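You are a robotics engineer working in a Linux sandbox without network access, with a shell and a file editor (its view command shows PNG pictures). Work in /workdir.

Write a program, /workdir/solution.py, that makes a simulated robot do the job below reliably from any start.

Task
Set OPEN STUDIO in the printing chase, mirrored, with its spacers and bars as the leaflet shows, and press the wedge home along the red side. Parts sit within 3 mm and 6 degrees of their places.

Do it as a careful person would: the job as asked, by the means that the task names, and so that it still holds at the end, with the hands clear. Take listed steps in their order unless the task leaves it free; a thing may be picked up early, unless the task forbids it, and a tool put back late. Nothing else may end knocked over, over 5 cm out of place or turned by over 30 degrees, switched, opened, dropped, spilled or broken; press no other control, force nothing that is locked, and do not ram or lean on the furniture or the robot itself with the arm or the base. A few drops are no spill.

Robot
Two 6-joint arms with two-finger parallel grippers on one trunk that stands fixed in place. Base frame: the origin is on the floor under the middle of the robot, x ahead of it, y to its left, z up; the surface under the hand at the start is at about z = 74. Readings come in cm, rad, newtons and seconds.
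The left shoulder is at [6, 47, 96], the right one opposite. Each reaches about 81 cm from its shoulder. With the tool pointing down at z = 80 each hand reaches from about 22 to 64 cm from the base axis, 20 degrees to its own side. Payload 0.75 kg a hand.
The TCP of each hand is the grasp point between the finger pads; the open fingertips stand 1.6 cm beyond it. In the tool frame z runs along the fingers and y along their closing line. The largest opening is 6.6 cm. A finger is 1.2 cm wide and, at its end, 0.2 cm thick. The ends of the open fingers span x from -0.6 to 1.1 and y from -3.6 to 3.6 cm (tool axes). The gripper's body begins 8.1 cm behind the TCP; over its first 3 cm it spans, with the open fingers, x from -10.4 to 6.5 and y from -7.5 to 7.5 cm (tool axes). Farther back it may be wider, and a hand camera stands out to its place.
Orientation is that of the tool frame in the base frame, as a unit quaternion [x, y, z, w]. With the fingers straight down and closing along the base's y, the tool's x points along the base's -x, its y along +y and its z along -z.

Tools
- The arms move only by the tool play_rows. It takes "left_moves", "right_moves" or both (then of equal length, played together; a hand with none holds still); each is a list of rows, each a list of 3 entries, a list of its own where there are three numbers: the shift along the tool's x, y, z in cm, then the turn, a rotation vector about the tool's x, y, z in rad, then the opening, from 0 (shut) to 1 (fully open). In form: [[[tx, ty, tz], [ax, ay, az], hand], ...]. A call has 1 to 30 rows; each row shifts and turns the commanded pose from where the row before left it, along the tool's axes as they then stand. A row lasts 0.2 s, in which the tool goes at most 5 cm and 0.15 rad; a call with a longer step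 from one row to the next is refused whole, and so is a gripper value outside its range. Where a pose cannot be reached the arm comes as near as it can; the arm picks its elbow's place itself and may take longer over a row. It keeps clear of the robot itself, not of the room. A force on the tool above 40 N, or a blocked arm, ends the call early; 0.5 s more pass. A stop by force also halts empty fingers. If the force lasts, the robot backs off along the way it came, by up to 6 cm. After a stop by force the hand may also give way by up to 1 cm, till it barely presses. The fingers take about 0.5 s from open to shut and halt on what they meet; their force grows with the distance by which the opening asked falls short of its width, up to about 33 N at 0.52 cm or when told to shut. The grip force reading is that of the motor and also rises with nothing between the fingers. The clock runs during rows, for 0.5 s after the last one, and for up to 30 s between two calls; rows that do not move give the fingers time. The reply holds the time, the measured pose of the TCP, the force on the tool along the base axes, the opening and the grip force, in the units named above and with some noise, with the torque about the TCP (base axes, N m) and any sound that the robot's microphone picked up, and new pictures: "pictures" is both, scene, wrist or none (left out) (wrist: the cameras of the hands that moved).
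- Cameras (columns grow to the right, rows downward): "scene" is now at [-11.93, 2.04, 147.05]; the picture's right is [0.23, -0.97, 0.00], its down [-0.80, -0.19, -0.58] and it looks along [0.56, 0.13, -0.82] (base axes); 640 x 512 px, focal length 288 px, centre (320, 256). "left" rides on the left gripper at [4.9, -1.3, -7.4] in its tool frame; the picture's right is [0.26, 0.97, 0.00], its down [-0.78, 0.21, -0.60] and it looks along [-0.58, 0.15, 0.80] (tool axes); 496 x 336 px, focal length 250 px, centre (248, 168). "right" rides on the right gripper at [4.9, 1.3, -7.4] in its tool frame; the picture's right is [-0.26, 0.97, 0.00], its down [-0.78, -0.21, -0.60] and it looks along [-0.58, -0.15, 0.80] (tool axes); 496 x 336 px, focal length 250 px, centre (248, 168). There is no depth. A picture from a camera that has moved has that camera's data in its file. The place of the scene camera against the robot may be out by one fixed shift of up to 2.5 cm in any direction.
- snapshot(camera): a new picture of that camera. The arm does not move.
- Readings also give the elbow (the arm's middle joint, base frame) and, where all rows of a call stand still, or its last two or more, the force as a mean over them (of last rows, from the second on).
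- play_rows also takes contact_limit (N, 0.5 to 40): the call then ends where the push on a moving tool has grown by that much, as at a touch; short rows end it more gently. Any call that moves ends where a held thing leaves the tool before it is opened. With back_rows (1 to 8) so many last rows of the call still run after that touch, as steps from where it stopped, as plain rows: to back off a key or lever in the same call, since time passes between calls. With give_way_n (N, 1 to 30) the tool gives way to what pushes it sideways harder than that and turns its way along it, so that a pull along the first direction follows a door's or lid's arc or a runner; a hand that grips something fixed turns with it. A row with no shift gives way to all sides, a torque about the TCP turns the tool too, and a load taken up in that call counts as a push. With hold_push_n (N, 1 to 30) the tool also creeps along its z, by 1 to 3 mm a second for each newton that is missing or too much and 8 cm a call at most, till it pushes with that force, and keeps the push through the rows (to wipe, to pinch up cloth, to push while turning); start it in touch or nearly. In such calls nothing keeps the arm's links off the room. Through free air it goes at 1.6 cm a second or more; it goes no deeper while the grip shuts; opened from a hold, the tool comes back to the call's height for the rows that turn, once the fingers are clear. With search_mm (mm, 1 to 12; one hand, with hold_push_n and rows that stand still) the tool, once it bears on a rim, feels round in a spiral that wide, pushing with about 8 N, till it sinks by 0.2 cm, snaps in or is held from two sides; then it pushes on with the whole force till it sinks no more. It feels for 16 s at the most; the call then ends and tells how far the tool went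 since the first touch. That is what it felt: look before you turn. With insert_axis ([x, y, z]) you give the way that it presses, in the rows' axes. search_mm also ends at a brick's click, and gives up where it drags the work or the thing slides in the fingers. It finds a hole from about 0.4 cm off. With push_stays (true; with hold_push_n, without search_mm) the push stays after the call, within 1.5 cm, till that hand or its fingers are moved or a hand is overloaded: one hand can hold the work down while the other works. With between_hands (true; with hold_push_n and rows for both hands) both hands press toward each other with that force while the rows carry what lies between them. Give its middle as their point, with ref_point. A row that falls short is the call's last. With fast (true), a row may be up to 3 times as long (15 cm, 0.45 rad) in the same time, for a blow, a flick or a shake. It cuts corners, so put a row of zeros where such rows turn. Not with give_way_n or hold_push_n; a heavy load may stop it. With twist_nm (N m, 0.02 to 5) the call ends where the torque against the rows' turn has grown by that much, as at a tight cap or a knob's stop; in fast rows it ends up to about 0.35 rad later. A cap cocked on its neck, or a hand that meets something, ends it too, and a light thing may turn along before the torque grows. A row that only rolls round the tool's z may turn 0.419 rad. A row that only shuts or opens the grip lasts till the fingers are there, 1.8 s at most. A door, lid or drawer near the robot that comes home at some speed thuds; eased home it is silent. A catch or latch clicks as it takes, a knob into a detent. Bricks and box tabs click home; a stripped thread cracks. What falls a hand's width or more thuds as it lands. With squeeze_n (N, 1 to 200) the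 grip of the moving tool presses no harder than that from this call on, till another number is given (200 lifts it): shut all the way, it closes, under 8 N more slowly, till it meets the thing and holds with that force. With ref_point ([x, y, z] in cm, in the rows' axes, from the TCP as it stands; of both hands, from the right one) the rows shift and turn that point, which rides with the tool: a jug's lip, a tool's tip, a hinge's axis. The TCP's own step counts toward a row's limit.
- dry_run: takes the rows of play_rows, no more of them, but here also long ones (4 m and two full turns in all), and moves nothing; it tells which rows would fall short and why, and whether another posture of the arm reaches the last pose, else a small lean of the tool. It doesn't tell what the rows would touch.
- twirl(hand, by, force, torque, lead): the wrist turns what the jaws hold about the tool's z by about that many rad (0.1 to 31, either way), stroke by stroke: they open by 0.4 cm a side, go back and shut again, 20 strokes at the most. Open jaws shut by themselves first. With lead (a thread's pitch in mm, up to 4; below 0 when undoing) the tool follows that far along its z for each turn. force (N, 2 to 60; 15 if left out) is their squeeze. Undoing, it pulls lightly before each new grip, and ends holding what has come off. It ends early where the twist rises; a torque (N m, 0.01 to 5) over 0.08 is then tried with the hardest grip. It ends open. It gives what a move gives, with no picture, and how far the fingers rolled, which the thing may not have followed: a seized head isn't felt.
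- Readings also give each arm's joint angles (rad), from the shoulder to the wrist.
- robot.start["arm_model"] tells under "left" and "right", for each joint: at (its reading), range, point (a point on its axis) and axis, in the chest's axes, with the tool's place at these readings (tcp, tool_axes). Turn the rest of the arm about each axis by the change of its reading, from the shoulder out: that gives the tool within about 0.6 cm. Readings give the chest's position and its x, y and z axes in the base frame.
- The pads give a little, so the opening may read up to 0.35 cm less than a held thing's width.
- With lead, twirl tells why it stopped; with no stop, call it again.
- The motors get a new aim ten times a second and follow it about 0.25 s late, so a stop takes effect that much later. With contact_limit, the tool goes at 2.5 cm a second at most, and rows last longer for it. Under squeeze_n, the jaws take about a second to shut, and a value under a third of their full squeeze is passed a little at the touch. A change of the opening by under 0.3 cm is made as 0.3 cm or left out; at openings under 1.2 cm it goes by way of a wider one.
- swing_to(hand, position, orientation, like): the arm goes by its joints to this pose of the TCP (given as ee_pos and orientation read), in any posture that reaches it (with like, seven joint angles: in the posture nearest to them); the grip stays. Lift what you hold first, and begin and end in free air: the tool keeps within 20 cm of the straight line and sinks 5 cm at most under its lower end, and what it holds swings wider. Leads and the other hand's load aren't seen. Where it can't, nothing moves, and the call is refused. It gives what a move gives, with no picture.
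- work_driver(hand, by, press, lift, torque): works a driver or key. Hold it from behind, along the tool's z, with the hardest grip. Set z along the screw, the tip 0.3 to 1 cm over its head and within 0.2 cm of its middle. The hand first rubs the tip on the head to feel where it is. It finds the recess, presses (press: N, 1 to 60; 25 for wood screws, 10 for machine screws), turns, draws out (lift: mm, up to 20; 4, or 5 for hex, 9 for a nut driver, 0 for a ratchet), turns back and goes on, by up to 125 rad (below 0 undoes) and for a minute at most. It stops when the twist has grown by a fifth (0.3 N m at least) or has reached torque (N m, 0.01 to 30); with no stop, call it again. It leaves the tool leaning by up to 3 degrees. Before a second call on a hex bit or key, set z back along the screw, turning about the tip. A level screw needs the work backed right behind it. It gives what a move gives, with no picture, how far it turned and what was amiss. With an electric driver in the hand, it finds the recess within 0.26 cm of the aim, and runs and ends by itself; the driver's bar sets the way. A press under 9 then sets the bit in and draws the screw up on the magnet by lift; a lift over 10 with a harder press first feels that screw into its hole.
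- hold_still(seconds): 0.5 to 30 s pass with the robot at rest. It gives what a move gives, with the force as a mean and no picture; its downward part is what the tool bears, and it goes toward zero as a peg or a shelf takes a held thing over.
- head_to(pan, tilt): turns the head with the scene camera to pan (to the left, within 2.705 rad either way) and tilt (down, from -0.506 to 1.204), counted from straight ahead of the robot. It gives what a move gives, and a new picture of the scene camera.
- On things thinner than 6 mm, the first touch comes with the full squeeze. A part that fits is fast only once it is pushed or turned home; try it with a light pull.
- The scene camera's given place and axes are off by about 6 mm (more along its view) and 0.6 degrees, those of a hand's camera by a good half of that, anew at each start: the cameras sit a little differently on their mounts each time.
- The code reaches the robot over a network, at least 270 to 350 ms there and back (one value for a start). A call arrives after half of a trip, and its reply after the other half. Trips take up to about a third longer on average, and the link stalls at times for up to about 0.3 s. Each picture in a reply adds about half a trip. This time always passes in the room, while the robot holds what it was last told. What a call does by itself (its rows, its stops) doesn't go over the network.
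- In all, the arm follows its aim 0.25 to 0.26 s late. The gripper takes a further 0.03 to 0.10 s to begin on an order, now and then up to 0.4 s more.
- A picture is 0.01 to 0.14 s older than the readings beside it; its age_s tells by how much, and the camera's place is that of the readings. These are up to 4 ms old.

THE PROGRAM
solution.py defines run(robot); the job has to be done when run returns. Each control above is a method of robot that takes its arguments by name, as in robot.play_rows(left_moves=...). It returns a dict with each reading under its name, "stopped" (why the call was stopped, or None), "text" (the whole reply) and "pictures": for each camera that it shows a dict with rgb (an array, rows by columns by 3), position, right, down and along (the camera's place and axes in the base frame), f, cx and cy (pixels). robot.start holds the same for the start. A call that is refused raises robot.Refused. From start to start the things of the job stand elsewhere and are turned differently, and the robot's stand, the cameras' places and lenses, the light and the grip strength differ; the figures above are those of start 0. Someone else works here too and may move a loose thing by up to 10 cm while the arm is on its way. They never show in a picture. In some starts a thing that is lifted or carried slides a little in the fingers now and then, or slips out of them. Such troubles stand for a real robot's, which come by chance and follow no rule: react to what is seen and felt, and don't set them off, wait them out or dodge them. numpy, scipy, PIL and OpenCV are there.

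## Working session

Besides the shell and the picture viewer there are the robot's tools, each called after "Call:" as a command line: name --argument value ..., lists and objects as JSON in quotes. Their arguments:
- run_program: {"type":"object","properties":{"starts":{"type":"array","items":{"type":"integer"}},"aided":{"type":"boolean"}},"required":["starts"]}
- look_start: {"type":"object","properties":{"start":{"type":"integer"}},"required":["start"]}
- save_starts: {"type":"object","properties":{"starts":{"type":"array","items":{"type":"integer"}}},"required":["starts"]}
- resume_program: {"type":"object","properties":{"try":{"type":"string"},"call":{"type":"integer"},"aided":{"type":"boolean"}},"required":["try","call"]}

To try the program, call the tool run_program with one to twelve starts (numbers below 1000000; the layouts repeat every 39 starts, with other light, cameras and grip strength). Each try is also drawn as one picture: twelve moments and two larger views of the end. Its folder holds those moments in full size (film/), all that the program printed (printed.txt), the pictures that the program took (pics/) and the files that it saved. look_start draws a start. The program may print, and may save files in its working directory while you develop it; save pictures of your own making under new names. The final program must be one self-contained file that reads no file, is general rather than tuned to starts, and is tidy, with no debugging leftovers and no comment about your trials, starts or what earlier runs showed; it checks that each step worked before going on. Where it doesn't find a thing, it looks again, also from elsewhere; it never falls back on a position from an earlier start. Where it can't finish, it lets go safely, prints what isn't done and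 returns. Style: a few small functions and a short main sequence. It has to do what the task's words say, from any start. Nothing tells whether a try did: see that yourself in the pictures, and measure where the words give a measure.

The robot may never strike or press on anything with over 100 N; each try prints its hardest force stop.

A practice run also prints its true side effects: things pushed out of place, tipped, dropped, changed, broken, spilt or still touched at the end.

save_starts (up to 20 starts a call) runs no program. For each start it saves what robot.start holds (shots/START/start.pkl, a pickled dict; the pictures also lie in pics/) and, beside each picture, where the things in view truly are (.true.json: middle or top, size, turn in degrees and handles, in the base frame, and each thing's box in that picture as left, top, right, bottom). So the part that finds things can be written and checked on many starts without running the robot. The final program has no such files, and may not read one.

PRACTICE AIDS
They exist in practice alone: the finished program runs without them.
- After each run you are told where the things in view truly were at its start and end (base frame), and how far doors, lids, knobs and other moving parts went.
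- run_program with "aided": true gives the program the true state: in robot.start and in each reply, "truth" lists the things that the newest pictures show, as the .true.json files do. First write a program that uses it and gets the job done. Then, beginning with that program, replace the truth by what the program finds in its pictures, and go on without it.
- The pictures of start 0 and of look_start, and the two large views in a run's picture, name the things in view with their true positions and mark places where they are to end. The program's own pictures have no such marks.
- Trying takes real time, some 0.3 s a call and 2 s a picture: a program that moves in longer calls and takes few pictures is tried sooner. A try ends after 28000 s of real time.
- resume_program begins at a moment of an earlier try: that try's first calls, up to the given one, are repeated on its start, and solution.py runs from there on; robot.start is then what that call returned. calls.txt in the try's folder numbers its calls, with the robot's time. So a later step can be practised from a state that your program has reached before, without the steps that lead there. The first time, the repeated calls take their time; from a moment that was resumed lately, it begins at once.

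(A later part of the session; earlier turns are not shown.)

```bash
cd /workdir && cat src/p1_geom.py src/p2_shapes.py src/p4_world.py
```

```text
"""Set OPEN STUDIO in a printing chase with two arms and their hand cameras.

Lengths are in cm, angles in rad, and poses are 4x4 matrices in the base frame.  In the frame
of a part as it sits in the chase, x runs along the row, y away from the red side and z up.
"""
import functools
import itertools
import operator
import re
from dataclasses import dataclass

import cv2
import numpy as np
from scipy.spatial.transform import Rotation

inv, norm, rad = np.linalg.inv, np.linalg.norm, np.radians
X, Y, Z = np.eye(3)
RANDOM = np.random.default_rng(0)


class Trouble(Exception):
    """A step did not work as planned."""


class NoWay(Trouble):
    """An arm has not moved, for want of a clear way."""


# ---------------------------------------------------------------- geometry

def shift(*offset):
    """Pose(s) of a pure shift, given as a vector, an array of vectors or three numbers."""
    offset = np.asarray(offset[0] if len(offset) == 1 else offset, float)
    pose = np.zeros(offset.shape[:-1] + (4, 4)) + np.eye(4)
    pose[..., :3, 3] = offset
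    return pose


def turn(axis, angle=1.0):
    """Pose(s) of a pure turn by the rotation vector axis * angle."""
    vector = np.asarray(angle, float)[..., None] * axis
    pose = shift(np.zeros(vector.shape))
    pose[..., :3, :3] = Rotation.from_rotvec(vector.reshape(-1, 3)).as_matrix().reshape(vector.shape + (3,))
    return pose


def apply(pose, points):
    """Points carried by a pose, or by each of several poses."""
    points = np.asarray(points, float)
    origin = pose[..., :3, 3] if points.ndim == 1 else pose[..., None, :3, 3]
    return points @ np.swapaxes(pose[..., :3, :3], -1, -2) + origin


def nudged(pose, twist):
    """The pose shifted by twist[:3] and turned about its own origin by twist[3:] (outer axes)."""
    result = turn(twist[..., 3:]) @ pose
    result[..., :3, 3] = pose[:3, 3] + twist[..., :3]
    return result


def twist_between(start, end):
    """The twist that nudges one pose into the other."""
    spin = Rotation.from_matrix(end[:3, :3] @ start[:3, :3].T).as_rotvec()
    return np.r_[end[:3, 3] - start[:3, 3], spin]


def lever(offset):
    """Matrix that turns a twist about a point into the same twist about the point + offset."""
    matrix = np.eye(6)
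    matrix[:3, 3:] = np.cross(np.eye(3), offset).T
    return matrix


def heading(pose):
    return np.arctan2(pose[1, 0], pose[0, 0])


def grid(*axes):
    """All combinations of the given values, one in each row."""
    return np.array(list(itertools.product(*axes)), float)


# ---------------------------------------------------------------- kinematics

SIDES = {"left": -1, "right": 1}
UPPER_ARM, FOREARM, HAND_LENGTH = np.array([5.955, 0, 30.0]), 30.0, 19.98
JOINT_MIN = np.array([-2.9, -1.6, 0.55, -2.9, 0.3, -2.93])
JOINT_MAX = np.array([2.9, 1.14, 2.7, 2.9, 2.1, 2.93])
DOWN = turn(Y, np.pi)


def shoulder(side):
    return np.array([6.0, -47.0 * side, 96.0])


def joint_frames(side, q):
    """Frames of the six joints and of the tool for the joint angles q (one set or several)."""
    links = (shoulder(side), 0 * Z, UPPER_ARM, FOREARM * Z, 0 * Z, 0 * Z)
    frames = [np.eye(4)]
    for joint, (link, axis) in enumerate(zip(links, joint_axes(side))):
        frames.append(frames[-1] @ shift(link) @ turn(axis, q[..., joint]))
    return frames[1:] + [frames[-1] @ shift(HAND_LENGTH * Z)]


def joint_axes(side):
    return side * Z, Y, Y, side * Z, Y, side * Z


def forward(side, q):
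    return joint_frames(side, q)[-1]


def jacobian(side, q):
    """Twist of the tool for a unit change of each joint."""
    *frames, tool = joint_frames(side, q)
    axes = np.array([frame[:3, :3] @ axis for frame, axis in zip(frames, joint_axes(side))])
    return np.c_[np.cross(axes, [tool[:3, 3] - frame[:3, 3] for frame in frames]), axes].T


def inverse(side, pose):
    """Joint angles, elbow up, for one tool pose or several; a stretched arm if out of reach."""
    x, y, z = np.moveaxis(pose[..., :3, 3] - HAND_LENGTH * pose[..., :3, 2] - shoulder(side), -1, 0)
    upper, crank = norm(UPPER_ARM), np.arctan2(UPPER_ARM[0], UPPER_ARM[2])
    bend = np.arccos(np.clip((x * x + y * y + z * z - upper ** 2 - FOREARM ** 2) / (2 * upper * FOREARM), -1, 1))
    swing = np.arctan2(y, x)
    pitch = np.arctan2(np.hypot(x, y), z) - np.arctan2(FOREARM * np.sin(bend), upper + FOREARM * np.cos(bend))
    wrist = turn(Y, -pitch - bend) @ turn(Z, -swing) @ pose
    return np.stack([side * swing, pitch - crank, bend + crank,
                     side * np.arctan2(wrist[..., 1, 2], wrist[..., 0, 2]),
                     np.arccos(np.clip(wrist[..., 2, 2], -1, 1)),
                     side * np.arctan2(wrist[..., 2, 1], -wrist[..., 2, 0])], -1)


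def within_range(q, slack=0.0):
    return ((q > JOINT_MIN - slack) & (q < JOINT_MAX + slack)).all(-1)


# ---------------------------------------------------------------- shapes of the things

TABLE, MAT_HEIGHT = 74.0, 0.8
INNER, FLOOR, RIM = np.array([6.95, 5.95]), -0.45, 0.8      # the chase's well, from its middle
LETTER_WIDTH = dict(O=2.7, P=2.4, E=2.1, N=2.8, S=2.2, T=2.3, U=2.5, D=2.6, I=1.3, A=2.9, R=3.0)
FACE, SHOULDER = 1.15, 0.93                                 # heights over a letter's middle
LIT = ("steel", "wood")                                     # colours of things known by their bright top
PIXEL = 0.16                                                # of a glyph's bitmap
UPRIGHT, HALF_TURN = np.eye(4), turn(Z, np.pi)


def rectangle(x, y):
    return [(-x, -y), (x, -y), (x, y), (-x, y)]


def glyph_loops(letter):
    """Outline (anticlockwise) and hole of a mirrored glyph, seen from above."""
    a, b, c, t = LETTER_WIDTH[letter] / 2 - 0.08, 1.57, 0.41, 0.63
    i, j, h = a - t, b - t, t / 2
    bowl = [(i, -0.44), (i, -b), (a, -b), (a, b), (c - a, b), (-a, b - c), (-a, c - 0.44), (c - a, -0.44)]
    half = {
        "O": [(c - a, -b), (a - c, -b), (a, c - b), (a, b - c)],
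        "N": [(-a, -b), (0.75 - a, -b), (i, 0.56), (i, -b), (a, -b)],
        "I": [(-a, -b), (a, -b), (a, -1.12), (h, -1.12), (h, 1.12), (a, 1.12)],
        "S": [(h - a, -b), (a - h, -b), (a, h - b), (a, -t), (i, -t), (i, -j), (-i, -j), (-i, -h), (a - h, -h),
              (a, 0), (a, b - h)]}
    whole = {
        "P": bowl,
        "R": bowl + [(-0.87, -0.44), (-a, -b), (0.7 - a, -b), (-0.16, -0.44)],
        "D": [(0.57 - a, -b), (a, -b), (a, b), (0.57 - a, b), (-a, 1), (-a, -1)],
        "E": [(-a, -b), (a, -b), (a, b), (-a, b), (-a, j), (i, j), (i, h), (-0.57, h), (-0.57, -h), (i, -h),
              (i, -j), (-a, -j)],
        "T": [(-h, -b), (h, -b), (h, j), (a, j), (a, b), (-a, b), (-a, j), (-h, j)],
        "U": [(c - a, -b), (a - c, -b), (a, c - b), (a, b), (i, b), (i, -j), (-i, -j), (-i, b), (-a, b),
              (-a, c - b)],
        "A": [(-a, -b), (-i, -b), (-i, -0.69), (i, -0.69), (i, -b), (a, -b), (a, j), (i, b), (-i, b), (-a, j)]}
    outline = whole.get(letter) or half[letter] + [(-x, -y) for x, y in half[letter]]
    low = dict(O=-j, D=-j, P=0.19, R=0.19, A=-0.06).get(letter)
    return [outline] + ([] if low is None else [[(-i, low), (-i, j), (i, j), (i, low)]])


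def loop_edges(outline, z, tone=0):
    """Edges as (start, end, normal of the face on their left, of the other face, tone).

    The tone is +1 or -1 where the left is stronger or weaker in the shape's colour than what lies behind.
    """
    return [((*a, z), (*b, z), Z, -Z, tone) for a, b in zip(outline, outline[1:] + outline[:1])]


def prism_edges(outline, low, high, tone=1):
    edges, ends = [], np.array(outline, float)
    sides = np.cross(np.c_[np.roll(ends, -1, 0) - ends, np.zeros(len(ends))], Z)
    for k, (a, side) in enumerate(zip(ends, sides)):
        b, side, before = ends[(k + 1) % len(ends)], side / norm(side), sides[k - 1] / norm(sides[k - 1])
        for start, end, left, right in (((*a, high), (*b, high), Z, side), ((*a, low), (*b, low), side, -Z),
                                        ((*a, high), (*a, low), side, before)):
            edges += [(start, end, left, right, tone), (end, start, right, left, tone)]
    return edges


class Shape:
    """A rigid model: edges to look for, solid boxes, a colour, and the turns that leave it as it is."""

    def __init__(self, size, colour, edges=None, boxes=None, alike=(UPRIGHT, HALF_TURN), glyph=None):
        self.half, self.colour, self.alike, self.glyph = np.array(size) / 2, colour, np.array(alike), glyph
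        edges = edges or prism_edges(rectangle(*self.half[:2]), -self.half[2], self.half[2])
        self.start, self.end, self.left, self.right, self.tone = (np.array(a, float) for a in zip(*edges))
        self.boxes = np.array(boxes or [(-self.half, self.half)], float)
        self.corners = grid(*[(-1, 1)] * 3) * self.half
        self.radius = norm(self.half)

    def height(self, pose):
        """How far the thing reaches above and below its middle."""
        return np.abs(pose[..., 2, :3]) @ self.half


def letter_shape(letter):
    a, loops = LETTER_WIDTH[letter] / 2, glyph_loops(letter)
    edges = prism_edges(rectangle(a, 1.7), -FACE, SHOULDER, -1) + sum((loop_edges(l, FACE, 1) for l in loops), [])
    boxes = [((-a, -1.7, -FACE), (a, 1.7, SHOULDER)), ((0.08 - a, -1.57, 0), (a - 0.08, 1.57, FACE))]
    size = np.array([int(2 * a / PIXEL), 21])
    bitmap = np.zeros(size[::-1] * 8, np.uint8)
    cv2.fillPoly(bitmap, [np.int32(np.round((np.array(l) / PIXEL + size / 2) * 8 - 0.5)) for l in loops], 255)
    glyph = cv2.GaussianBlur(cv2.resize(np.float32(bitmap), size, interpolation=cv2.INTER_AREA), (0, 0), 0.5)
    alike = (UPRIGHT, HALF_TURN) if letter in "OINS" else (UPRIGHT,)
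    return Shape((2 * a, 3.4, 2.3), "light", edges, boxes, alike, glyph)


def wedge_shape():
    profile = [(-0.5, -1.35), (0.5, -1.35), (0.7, -0.7), (0.7, 1.35), (-0.7, 1.35), (-0.7, -0.7)]
    edges = [(*np.roll(edge[:4], 1, 1), 1) for edge in prism_edges(profile, -6.8, 6.8)]
    boxes = [((-6.8, -0.5, -1.35), (6.8, 0.5, 1.35)), ((-6.8, -0.7, -0.7), (6.8, 0.7, 1.35))]
    return Shape((13.6, 1.4, 2.7), "red", edges, boxes)


def chase_shape():
    """A floor and four walls, chamfered inside; the red wall is at -y."""
    (a, b), (c, d), chamfer = INNER + 1.2, INNER, 0.2
    lip, foot = loop_edges(rectangle(c, d)[::-1], RIM - chamfer), loop_edges(rectangle(c, d), FLOOR)
    red = [(*lip[2][:3], Y, 1), (lip[2][1], lip[2][0], Y, Z, 0), (*foot[0][:4], -1)]
    edges = prism_edges(rectangle(a, b), -RIM, RIM) + lip[:2] + lip[3:] + foot[1:] + red
    boxes = [((-a, -b, -RIM), (a, b, FLOOR))]
    for c, d, top in ((c, d, RIM - chamfer), (c + chamfer, d + chamfer, RIM)):
        boxes += [((-a, -b, -RIM), (-c, b, top)), ((c, -b, -RIM), (a, b, top)),
                  ((-a, -b, -RIM), (a, -d, top)), ((-a, d, -RIM), (a, b, top))]
    return Shape((2 * a, 2 * b, 2 * RIM), "frame", edges, boxes, (UPRIGHT,))


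def leaflet_shape():
    """The leaning sheet with its stand, as a flight of thin boxes."""
    low, high = (-5.6, -14.8), (1.8, 14.8)
    corners = [(-21, *low), (21, *low), (21, *high), (-21, *high)]
    front = np.cross(X, np.subtract(corners[2], corners[1]))
    edges = [(a, b, front, -front, 1) for a, b in zip(corners, corners[1:] + corners[:1])]
    steps = np.linspace(low, high, 9)
    boxes = [((-21, a[0], a[1]), (21, b[0] + 0.4, b[1])) for a, b in zip(steps, steps[1:])]
    return Shape((42, 11.5, 29.6), "paper", edges, boxes + [((-18, -2, -14.8), (18, 5.75, 8))], (UPRIGHT,))


def rolls(axis, count):
    return [flip @ turn(axis, 2 * np.pi * k / count) for k in range(count) for flip in (UPRIGHT, HALF_TURN)]


SHAPES = {letter: letter_shape(letter) for letter in LETTER_WIDTH} | {
    "spacer": Shape((1.8, 3.4, 1.7), "steel", alike=rolls(Y, 2)),
    "bar": Shape((13.6, 1.7, 1.7), "wood", alike=rolls(X, 4)),
    "wedge": wedge_shape(),
    "chase": chase_shape(),
    "letter board": Shape((22, 15, MAT_HEIGHT), "grey"),
    "bar board": Shape((17, 15, MAT_HEIGHT), "grey"),
    "leaflet": leaflet_shape()}


# ---------------------------------------------------------------- shape of the hand

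OPENING, TIP, TIP_MIDDLE = 6.6, 1.585, 0.35     # widest gap; z of the fingertips and x of their middle
FROM_TIPS = shift(-TIP_MIDDLE, 0, -TIP)         # the hand's pose as seen from between its fingertips


def finger_section(rise):
    """Corners of a finger's cross-section at a height over its tip; y counts from its inner face."""
    inner, outer = 0.092 * rise, 0.21 + 0.428 * min(rise, 6)
    back, front = -0.14 - 0.344 * rise, 0.84 + 0.204 * rise
    return [(x, y, TIP - rise) for x in (back, front) for y in (inner, outer)]


def both_fingers(points, width):
    points = np.array(points, float) + Y * width / 2
    return points, points * (1, -1, 1)


def fingertip_shape():
    """The outline that the open fingertips show to their own camera."""
    (back, _, front, outer), (back_up, _, _, outer_up) = finger_section(0), finger_section(3)
    left, right = both_fingers([back_up, back, back, front, outer, outer_up], OPENING)
    ends = np.r_[left[::-1], right].reshape(-1, 2, 3)
    return Shape((2, 8, 4), "light", [(a, b, -Z, Z, -1) for a, b in ends], [(Z * 9, Z * 10)])


@functools.lru_cache(64)
def hand_balls(width):
    """Balls (x, y, z, radius) that fill the hand: fingers, rails, bracket, camera and wrist."""
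    corners = np.array([finger_section(rise) for rise in (0, 0.4, 0.8, 1.3, 2, 2.8, 3.7, 4.7, 6, 7.5, 9)])
    finger = np.r_[corners.reshape(-1, 3), (corners[:, :2] + corners[:, 2:]).reshape(-1, 3) / 2]
    fingers = np.vstack(both_fingers(finger, width))
    body = [(grid((-2.4, 0.4), np.linspace(-6.2, 6.2, 7), (-9.5, -11.5)), 1.8),
            (grid((-8.6, -6.6, -4.6), (-0.8, 0.8), (-9.7, -12)), 2.1),
            (grid((3, 5), (-1.8, 0, 1.8), (-9.2, -11.5)), 2.0),
            (grid((0,), (0,), (-14, -17, -20)), 4.5)]
    return np.vstack([np.c_[points, np.full(len(points), size)] for points, size in [(fingers, 0)] + body])


FINGERTIPS = fingertip_shape()
HAND_CORNERS = np.r_[grid((-2.4, 0.4), (-6.2, 6.2), (-9.5,)), grid((-8.6, 5), (-1.5, 1.5), (-9.4,))]
HAND = Shape((1, 1, 1), "dark", boxes=[(ball[:3] - ball[3] - 0.8, ball[:3] + ball[3] + 0.8) for ball in hand_balls(3)])


# ---------------------------------------------------------------- the world: arm errors and things in one filter

STOCK = dict.fromkeys(SHAPES, 1) | {"O": 2, "spacer": 2, "bar": 2}
SURE = 0.88                                                 # belief that leaves no doubt of what a thing is
SLOTS = 32                                                  # things that the filter has room for
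LETTERS = tuple("OPENSTUDI")
PARTS = ("spacer", "bar", "wedge")
BOARDS = ("letter board", "bar board")
FLAT_KINDS = ("chase", "leaflet", *BOARDS)
ARM_ERRORS = np.repeat([0.045, 0.01, 0.6, 0.01, 0.3, 0.012, 0.12, 0.005], [6, 4, 3, 3, 3, 3, 3, 3])
SLID = np.array([0.3, 0.3, 0.002, 0.0002, 0.0002, 0.05])    # deviations of a thing that was pushed on its base
TUMBLED = np.array([0.4, 0.4, 0.3, 0.15, 0.15, 0.15])       # and of one that may have tipped as well
< truncated lines 327-373 >
...def lacks(self, kind):
        return len([thing for thing in self.all(kind) if thing.sure]) < STOCK[kind]

    def shown(self, kind):
        """Whether the last picture showed a thing of this kind; the chase also shows by the parts in it."""
        seen = [thing for thing in self.things if thing.seen == self.count]
        return any(thing.kind == kind for thing in seen) or (kind == "chase" and sum(t.placed for t in seen) > 1)

    def all(self, kind):
        """The things of a kind, the surest first."""
        things = [thing for thing in self.things if thing.kind == kind]
        return sorted(things, key=lambda thing: (thing.misses, not thing.sure, -thing.rating))

    def loose(self):
        """The parts that are still to be set."""
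        return [thing for thing in self.things if thing.kind in LETTERS + PARTS and not thing.placed]

    def in_chase(self, thing):
        return (np.abs(apply(inv(self.chase.pose), thing.position)[:2]) < INNER + 1.5).all()

    def placed(self, *without):
        return [(thing.shape, thing.pose) for thing in self.things if thing not in without]

    def add(self, kind, pose, deviations):
        slot = min(set(range(len(self.things) + 1)) - {thing.slot for thing in self.things})
        self.things.append(Thing(kind, pose, slot))
        self.reset(self.things[-1], pose, deviations)
        return self.things[-1]

    def reset(self, thing, pose, deviations):
        thing.pose = max(pose @ thing.shape.alike, key=lambda pose: round(pose[2, 2], 3))
        thing.flat, thing.misses, thing.sightings = thing.kind in FLAT_KINDS, 0, 0
        self.covariance[thing.cells] = self.covariance[:, thing.cells] = 0
        self.loosen(thing, deviations)

    def lodge(self, thing, seat):
        """A part has been put at about this pose in the chase, and shares the chase's uncertainty from now on."""
        chase, tie = self.chase, np.eye(len(self.covariance))
        poses = chase.pose @ seat @ thing.shape.alike
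        thing.pose = min(poses, key=lambda pose: norm(twist_between(thing.pose, pose)[3:]))
        thing.flat, thing.placed, thing.misses = True, True, 0
        tie[thing.cells] = lever(thing.position - chase.position) @ tie[chase.cells]
        self.covariance = tie @ self.covariance @ tie.T
        self.loosen(thing, (0.2, 0.2, 0.04, 0.004, 0.004, 0.1 / thing.shape.radius))

    def loosen(self, thing, deviations):
        self.covariance[thing.cells, thing.cells] += np.diag(np.square(deviations))

    def slide_chase(self, pose, deviation):
        """The chase has been pushed to about this pose, with all that is in it."""
        chase, slopes = self.chase, np.zeros((len(self.covariance), 6))
        motion = pose @ inv(chase.pose)
        for thing in self.things:
            if thing is chase or thing.placed:
                thing.pose = motion @ thing.pose
                slopes[thing.cells] = lever(thing.position - pose[:3, 3]) * SLID * (1, 1, 0, 0, 0, 0.5) * deviation / 0.3
                self.loosen(thing, SLID * 0.3 * thing.placed)
        self.covariance += slopes @ slopes.T

    def correct(self, slopes, residual, noise):
        gain = self.covariance @ slopes.T @ inv(slopes @ self.covariance @ slopes.T + noise)
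        keep, step = np.eye(len(gain)) - gain @ slopes, gain @ residual
        self.covariance = keep @ self.covariance @ keep.T + gain @ noise @ gain.T
        self.errors += step[:56]
        for thing in self.things:
            thing.pose = nudged(thing.pose, step[thing.cells])

    def drift(self, hand, travel):
        """Let the part of an arm's error that no model explains change with the joints' travel."""
        cells, kept = slice(hand.cells.stop - 6, hand.cells.stop), np.exp(-travel - 0.01)
        self.errors[cells] *= kept
        self.covariance[cells] *= kept
        self.covariance[:, cells] *= kept
        self.covariance[cells, cells] += np.diag(ARM_ERRORS[-6:] ** 2) * (1 - kept ** 2)

    def view_slopes(self, hand, thing):
        """How a thing's pose, as the hand's camera sees it, depends on the state; and its covariance."""
        slopes = np.zeros((6, len(self.covariance)))
        slopes[:, thing.cells] = np.eye(6)
        slopes[:, hand.cells] = -lever(thing.position - hand.pose[:3, 3]) @ hand.error_slopes()
        return slopes, slopes @ self.covariance @ slopes.T + 1e-9 * np.eye(6)

    def absorb(self, hand, picture, thing, match, rating):
        """Take a match into the filter.  A thing that is not where it was has been moved."""
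        slopes, spread = self.view_slopes(hand, thing)
        noise = inv(match.weight + np.diag([0.1, 0.1, 0.1, 1, 1, 1]))
        pose = min(match.pose @ thing.shape.alike, key=lambda pose: norm(twist_between(thing.pose, pose)[3:]))
        residual = twist_between(thing.pose, pose) + noise @ match.pull
        noise = noise * np.interp(match.score, (0.5, 0.8), (9, 1)) + np.diag(np.repeat([0.02, 0.003], 3) ** 2)
        if thing.kind in FLAT_KINDS[1:]:        # their outlines are too often hidden to be trusted far
            noise = noise + np.diag([0.4, 0.4, 3, 0.3, 0.3, 0.03]) ** 2
        surprise = residual @ inv(spread + noise) @ residual
        if surprise > 25:
            slide = np.abs(residual) * (SLID > 0.01)
            thing.flat &= thing.kind in FLAT_KINDS or residual @ inv(spread + noise + np.diag(slide ** 2)) @ residual < 25
            self.loosen(thing, slide if thing.flat else np.abs(residual) + TUMBLED)
        note("absorb", thing, match, rating, surprise)
        self.correct(slopes, residual, noise)
        thing.seen, thing.misses, thing.sightings = self.count, 0, thing.sightings + 1
        thing.rating = max(thing.rating, rating)
        self.flatten(thing)
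        picture.pose = hand.pose @ hand.mount

    def ground(self, position):
        """Height of what a part at this position would lie on."""
        for thing in self.things:
            inside = np.abs(apply(inv(thing.pose), position)[:2])
            if thing.kind == "chase" and (inside < INNER).all():
                return thing.position[2] + FLOOR
            if thing.kind in BOARDS and (inside < thing.shape.half[:2]).all():
                return TABLE + MAT_HEIGHT
        return TABLE

    def flatten(self, thing):
        """Once a thing is clearly lying flat, hold its height and tilt to that."""
        level = levelled(thing.pose)
        level[2, 3] = self.ground(thing.position) + thing.shape.height(level)
        residual, slopes = twist_between(thing.pose, level)[2:5], np.eye(len(self.covariance))[thing.cells][2:5]
        spread = slopes @ self.covariance @ slopes.T + np.diag([0.06, 0.006, 0.006]) ** 2
        sure = thing.sightings > 1 and (spread.diagonal() < (0.04, 0.002, 0.002)).all()
        if sure and not thing.flat and residual @ inv(spread) @ residual < 9:
            self.correct(slopes, residual, np.diag([0.03, 0.002, 0.002]) ** 2)
            thing.flat = True

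    def expected(self, hand, picture, thing):
        """Match of a known thing where it should be, with its belief and the share of it in view."""
        others, distance = self.placed(thing), norm(thing.position - picture.eye)
        in_view = picture.sees(apply(thing.pose, thing.shape.corners * 0.9), Solids(others)).mean()
        spread = self.view_slopes(hand, thing)[1]
        blur = np.sqrt(spread.diagonal() @ np.repeat([1, thing.shape.radius ** 2], 3)) * picture.focal / distance
        if blur > 30 + thing.shape.radius or (thing.shape.radius < 4 and (in_view < 0.3 or distance > 40)):
            return None, 0, 0
        match = fit(picture, thing.shape, thing.pose, spread, others, search=blur > 3)
        if match.count < (45 if thing.kind == "chase" else 14):
            return None, 0, 0
        return match, belief(picture, thing.shape, match, others), in_view

    def track(self, hand, picture, thing):
        """Look for a known thing where it should be, then a little farther round."""
        match, rating, in_view = self.expected(hand, picture, thing)
        if match is None:
            return
        if rating < 0.75 and in_view > 0.45 and thing.kind not in FLAT_KINDS[1:]:
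            spread = self.view_slopes(hand, thing)[1] + np.diag((SLID * 1.5 if thing.flat else TUMBLED) ** 2)
            second = fit(picture, thing.shape, thing.pose, spread, self.placed(thing))
            if (better := belief(picture, thing.shape, second, self.placed(thing))) > max(rating + 0.12, 0.7):
                match, rating = second, better
        if thing.kind not in FLAT_KINDS and not thing.placed and rating > 0.3:
            match, rating = self.reread(picture, thing, match, rating)
        if (rating > 0.62 and match.score > 0.5) or (thing.rating > SURE and match.score > 0.7 and match.count > 30):
            self.absorb(hand, picture, thing, match, rating)
        elif in_view > 0.8 and norm(thing.position - picture.eye) < 32 and thing.kind not in FLAT_KINDS[1:]:
            thing.misses += 1
        note("track", thing, match, rating, in_view)

    def reread(self, picture, thing, match, rating):
        """Let the most detailed picture so far decide what a thing is and which way round it lies."""
        others = self.placed(thing)
        detail = detail_of(picture, thing.shape, match.pose, others)
        if detail > thing.detail:
            better, kind, other = recognise(picture, thing.kind, match.pose, others, search=False)
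            if better > 0.74:
                thing.detail = detail
                turned = min(norm(twist_between(match.pose, pose)[3:]) for pose in other.pose @ thing.shape.alike) > 1
                if kind != thing.kind or turned:
                    note("reread", thing, kind, other, rating, better, detail)
                    thing.kind = kind
                    self.reset(thing, other.pose, TUMBLED * 3)
                    return other, better
        return match, rating

    def observe(self, hand, picture):
        """Track all known things in a picture, the best landmarks first, and forget the false ones."""
        def worth(thing):
            match, rating, _ = self.expected(hand, picture, thing)
            return 0 if match is None or thing.kind in FLAT_KINDS[1:] else min(rating, match.score) * match.count ** 0.15
        due = [thing for thing in self.things if not thing.held and thing.seen < self.count]
        for thing in sorted(due, key=worth, reverse=True):
            self.track(hand, picture, thing)
        self.things = [thing for thing in self.things
                       if thing.misses < 1 + 2 * (thing.rating > SURE) or thing.placed or thing is self.chase]

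    def discover(self, hand, picture, spots):
        """Check spots against the picture, and take in the things that they turn out to be."""
        camera = picture.pose
        found = [recognise(picture, kind, pose, self.trusted(kind)) for _, kind, pose in spots
                 if not self.taken(picture, kind, pose)]
        for rating, kind, match in sorted(found, key=lambda result: -result[0]):
            match.pose = picture.pose @ inv(camera) @ match.pose
            plain = in_plain_view(picture, SHAPES[kind], match) and not self.taken(picture, kind, match.pose)
            note("found" if plain else "unfit", kind, match, rating)
            if plain and rating > (0.62 if kind in BOARDS else SURE if kind == "chase" else 0.74):
                self.adopt(hand, picture, kind, match, rating)

    def trusted(self, kind):
        """Shapes and poses of the things that a new find of this kind must not clash with."""
        return [(thing.shape, thing.pose) for thing in self.things
                if thing.sure and not kind == thing.kind in FLAT_KINDS]

    def taken(self, picture, kind, pose):
        """Whether a thing of this kind at this pose would stick in others, or is explained by them."""
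        core, eye = apply(pose, grid(*[(-0.6, 0, 0.6)] * 3) * SHAPES[kind].half), picture.eye
        if kind in FLAT_KINDS:
            flat = [(thing.shape, thing.pose) for thing in self.things if kind != thing.kind in FLAT_KINDS]
            return (Solids(flat).distance(core) < 0.9).mean() > 0.1
        shown = Solids(self.trusted(kind))
        behind = eye + (core - eye) * (TABLE + 0.9 - eye[2]) / (core[:, 2:] - eye[2])
        return shown.hide(eye, behind).mean() > 0.65 or (shown.distance(core + 0.3 * Z) < 0).mean() > 0.15

    def adopt(self, hand, picture, kind, match, rating):
        """A find takes the place of a doubtful thing there, or of a lost one of its kind, or is a new one."""
        pose, deviations, shape = match.pose, TUMBLED * 3, SHAPES[kind]
        if kind in FLAT_KINDS:
            pose, deviations = shift(*pose[:2, 3], TABLE + shape.half[2]) @ turn(Z, heading(pose)), SLID * 15
        if kind == "chase" and self.shown(kind):
            return
        rivals = [thing for thing in self.things if kind == thing.kind in BOARDS
                  or not (thing.sure or thing.kind in FLAT_KINDS or kind in FLAT_KINDS)
                  and Solids([(shape, pose)]).distance(apply(thing.pose, thing.shape.corners * 0.4)).min() < 0.3]
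        if any(thing.rating > rating and not thing.misses for thing in rivals):
            return
        self.things = [thing for thing in self.things if thing not in rivals]
        lost = [thing for thing in self.all(kind) if thing.misses or kind in FLAT_KINDS]
        if not lost and len(self.things) == SLOTS:
            return
        thing = lost[-1] if lost else self.add(kind, pose, deviations)
        if kind not in FLAT_KINDS or norm(twist_between(thing.pose, pose) * (1, 1, 1, 9, 9, 9)) > 6:
            thing.placed = thing.gauged = False
            thing.detail = detail_of(picture, shape, match.pose, self.placed(thing))
            self.reset(thing, pose, deviations)
        self.absorb(hand, picture, thing, match, rating)


def detail_of(picture, shape, pose, others):
    """Pixels a cm on a thing's top, less for a top that is seen aslant or in part."""
    sight = picture.eye - pose[:3, 3]
    top = apply(pose, grid(*[(-0.9, 0, 0.9)] * 3) * shape.half)
    shown = picture.sees(top[np.argsort(-top[:, 2])[:9]], Solids(others)).mean()
    return picture.focal * sight[2] / (sight @ sight) * shown ** 2


def levelled(pose):
    """The pose turned by the least angle that stands one of its axes upright."""
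    axis = pose[:3, np.abs(pose[2, :3]).argmax()]
    spin = np.cross(axis * np.sign(axis[2]), Z)
    return nudged(pose, np.r_[0, 0, 0, spin * np.arcsin(min(norm(spin), 1)) / (norm(spin) + 1e-12)])


def in_plain_view(picture, shape, match):
    """Whether a find lies on the table and enough of it shows to tell what it is."""
    foot = match.pose[2, 3] - shape.height(match.pose) - TABLE
    shown = picture.sees(apply(match.pose, grid(*[(-0.9, 0, 0.9)] * 3) * shape.half), Solids([])).mean()
    return shown > (0.5 if shape.colour == "grey" else 0.7) and (shape.radius > 8 or -1 < foot < 1.9)
```

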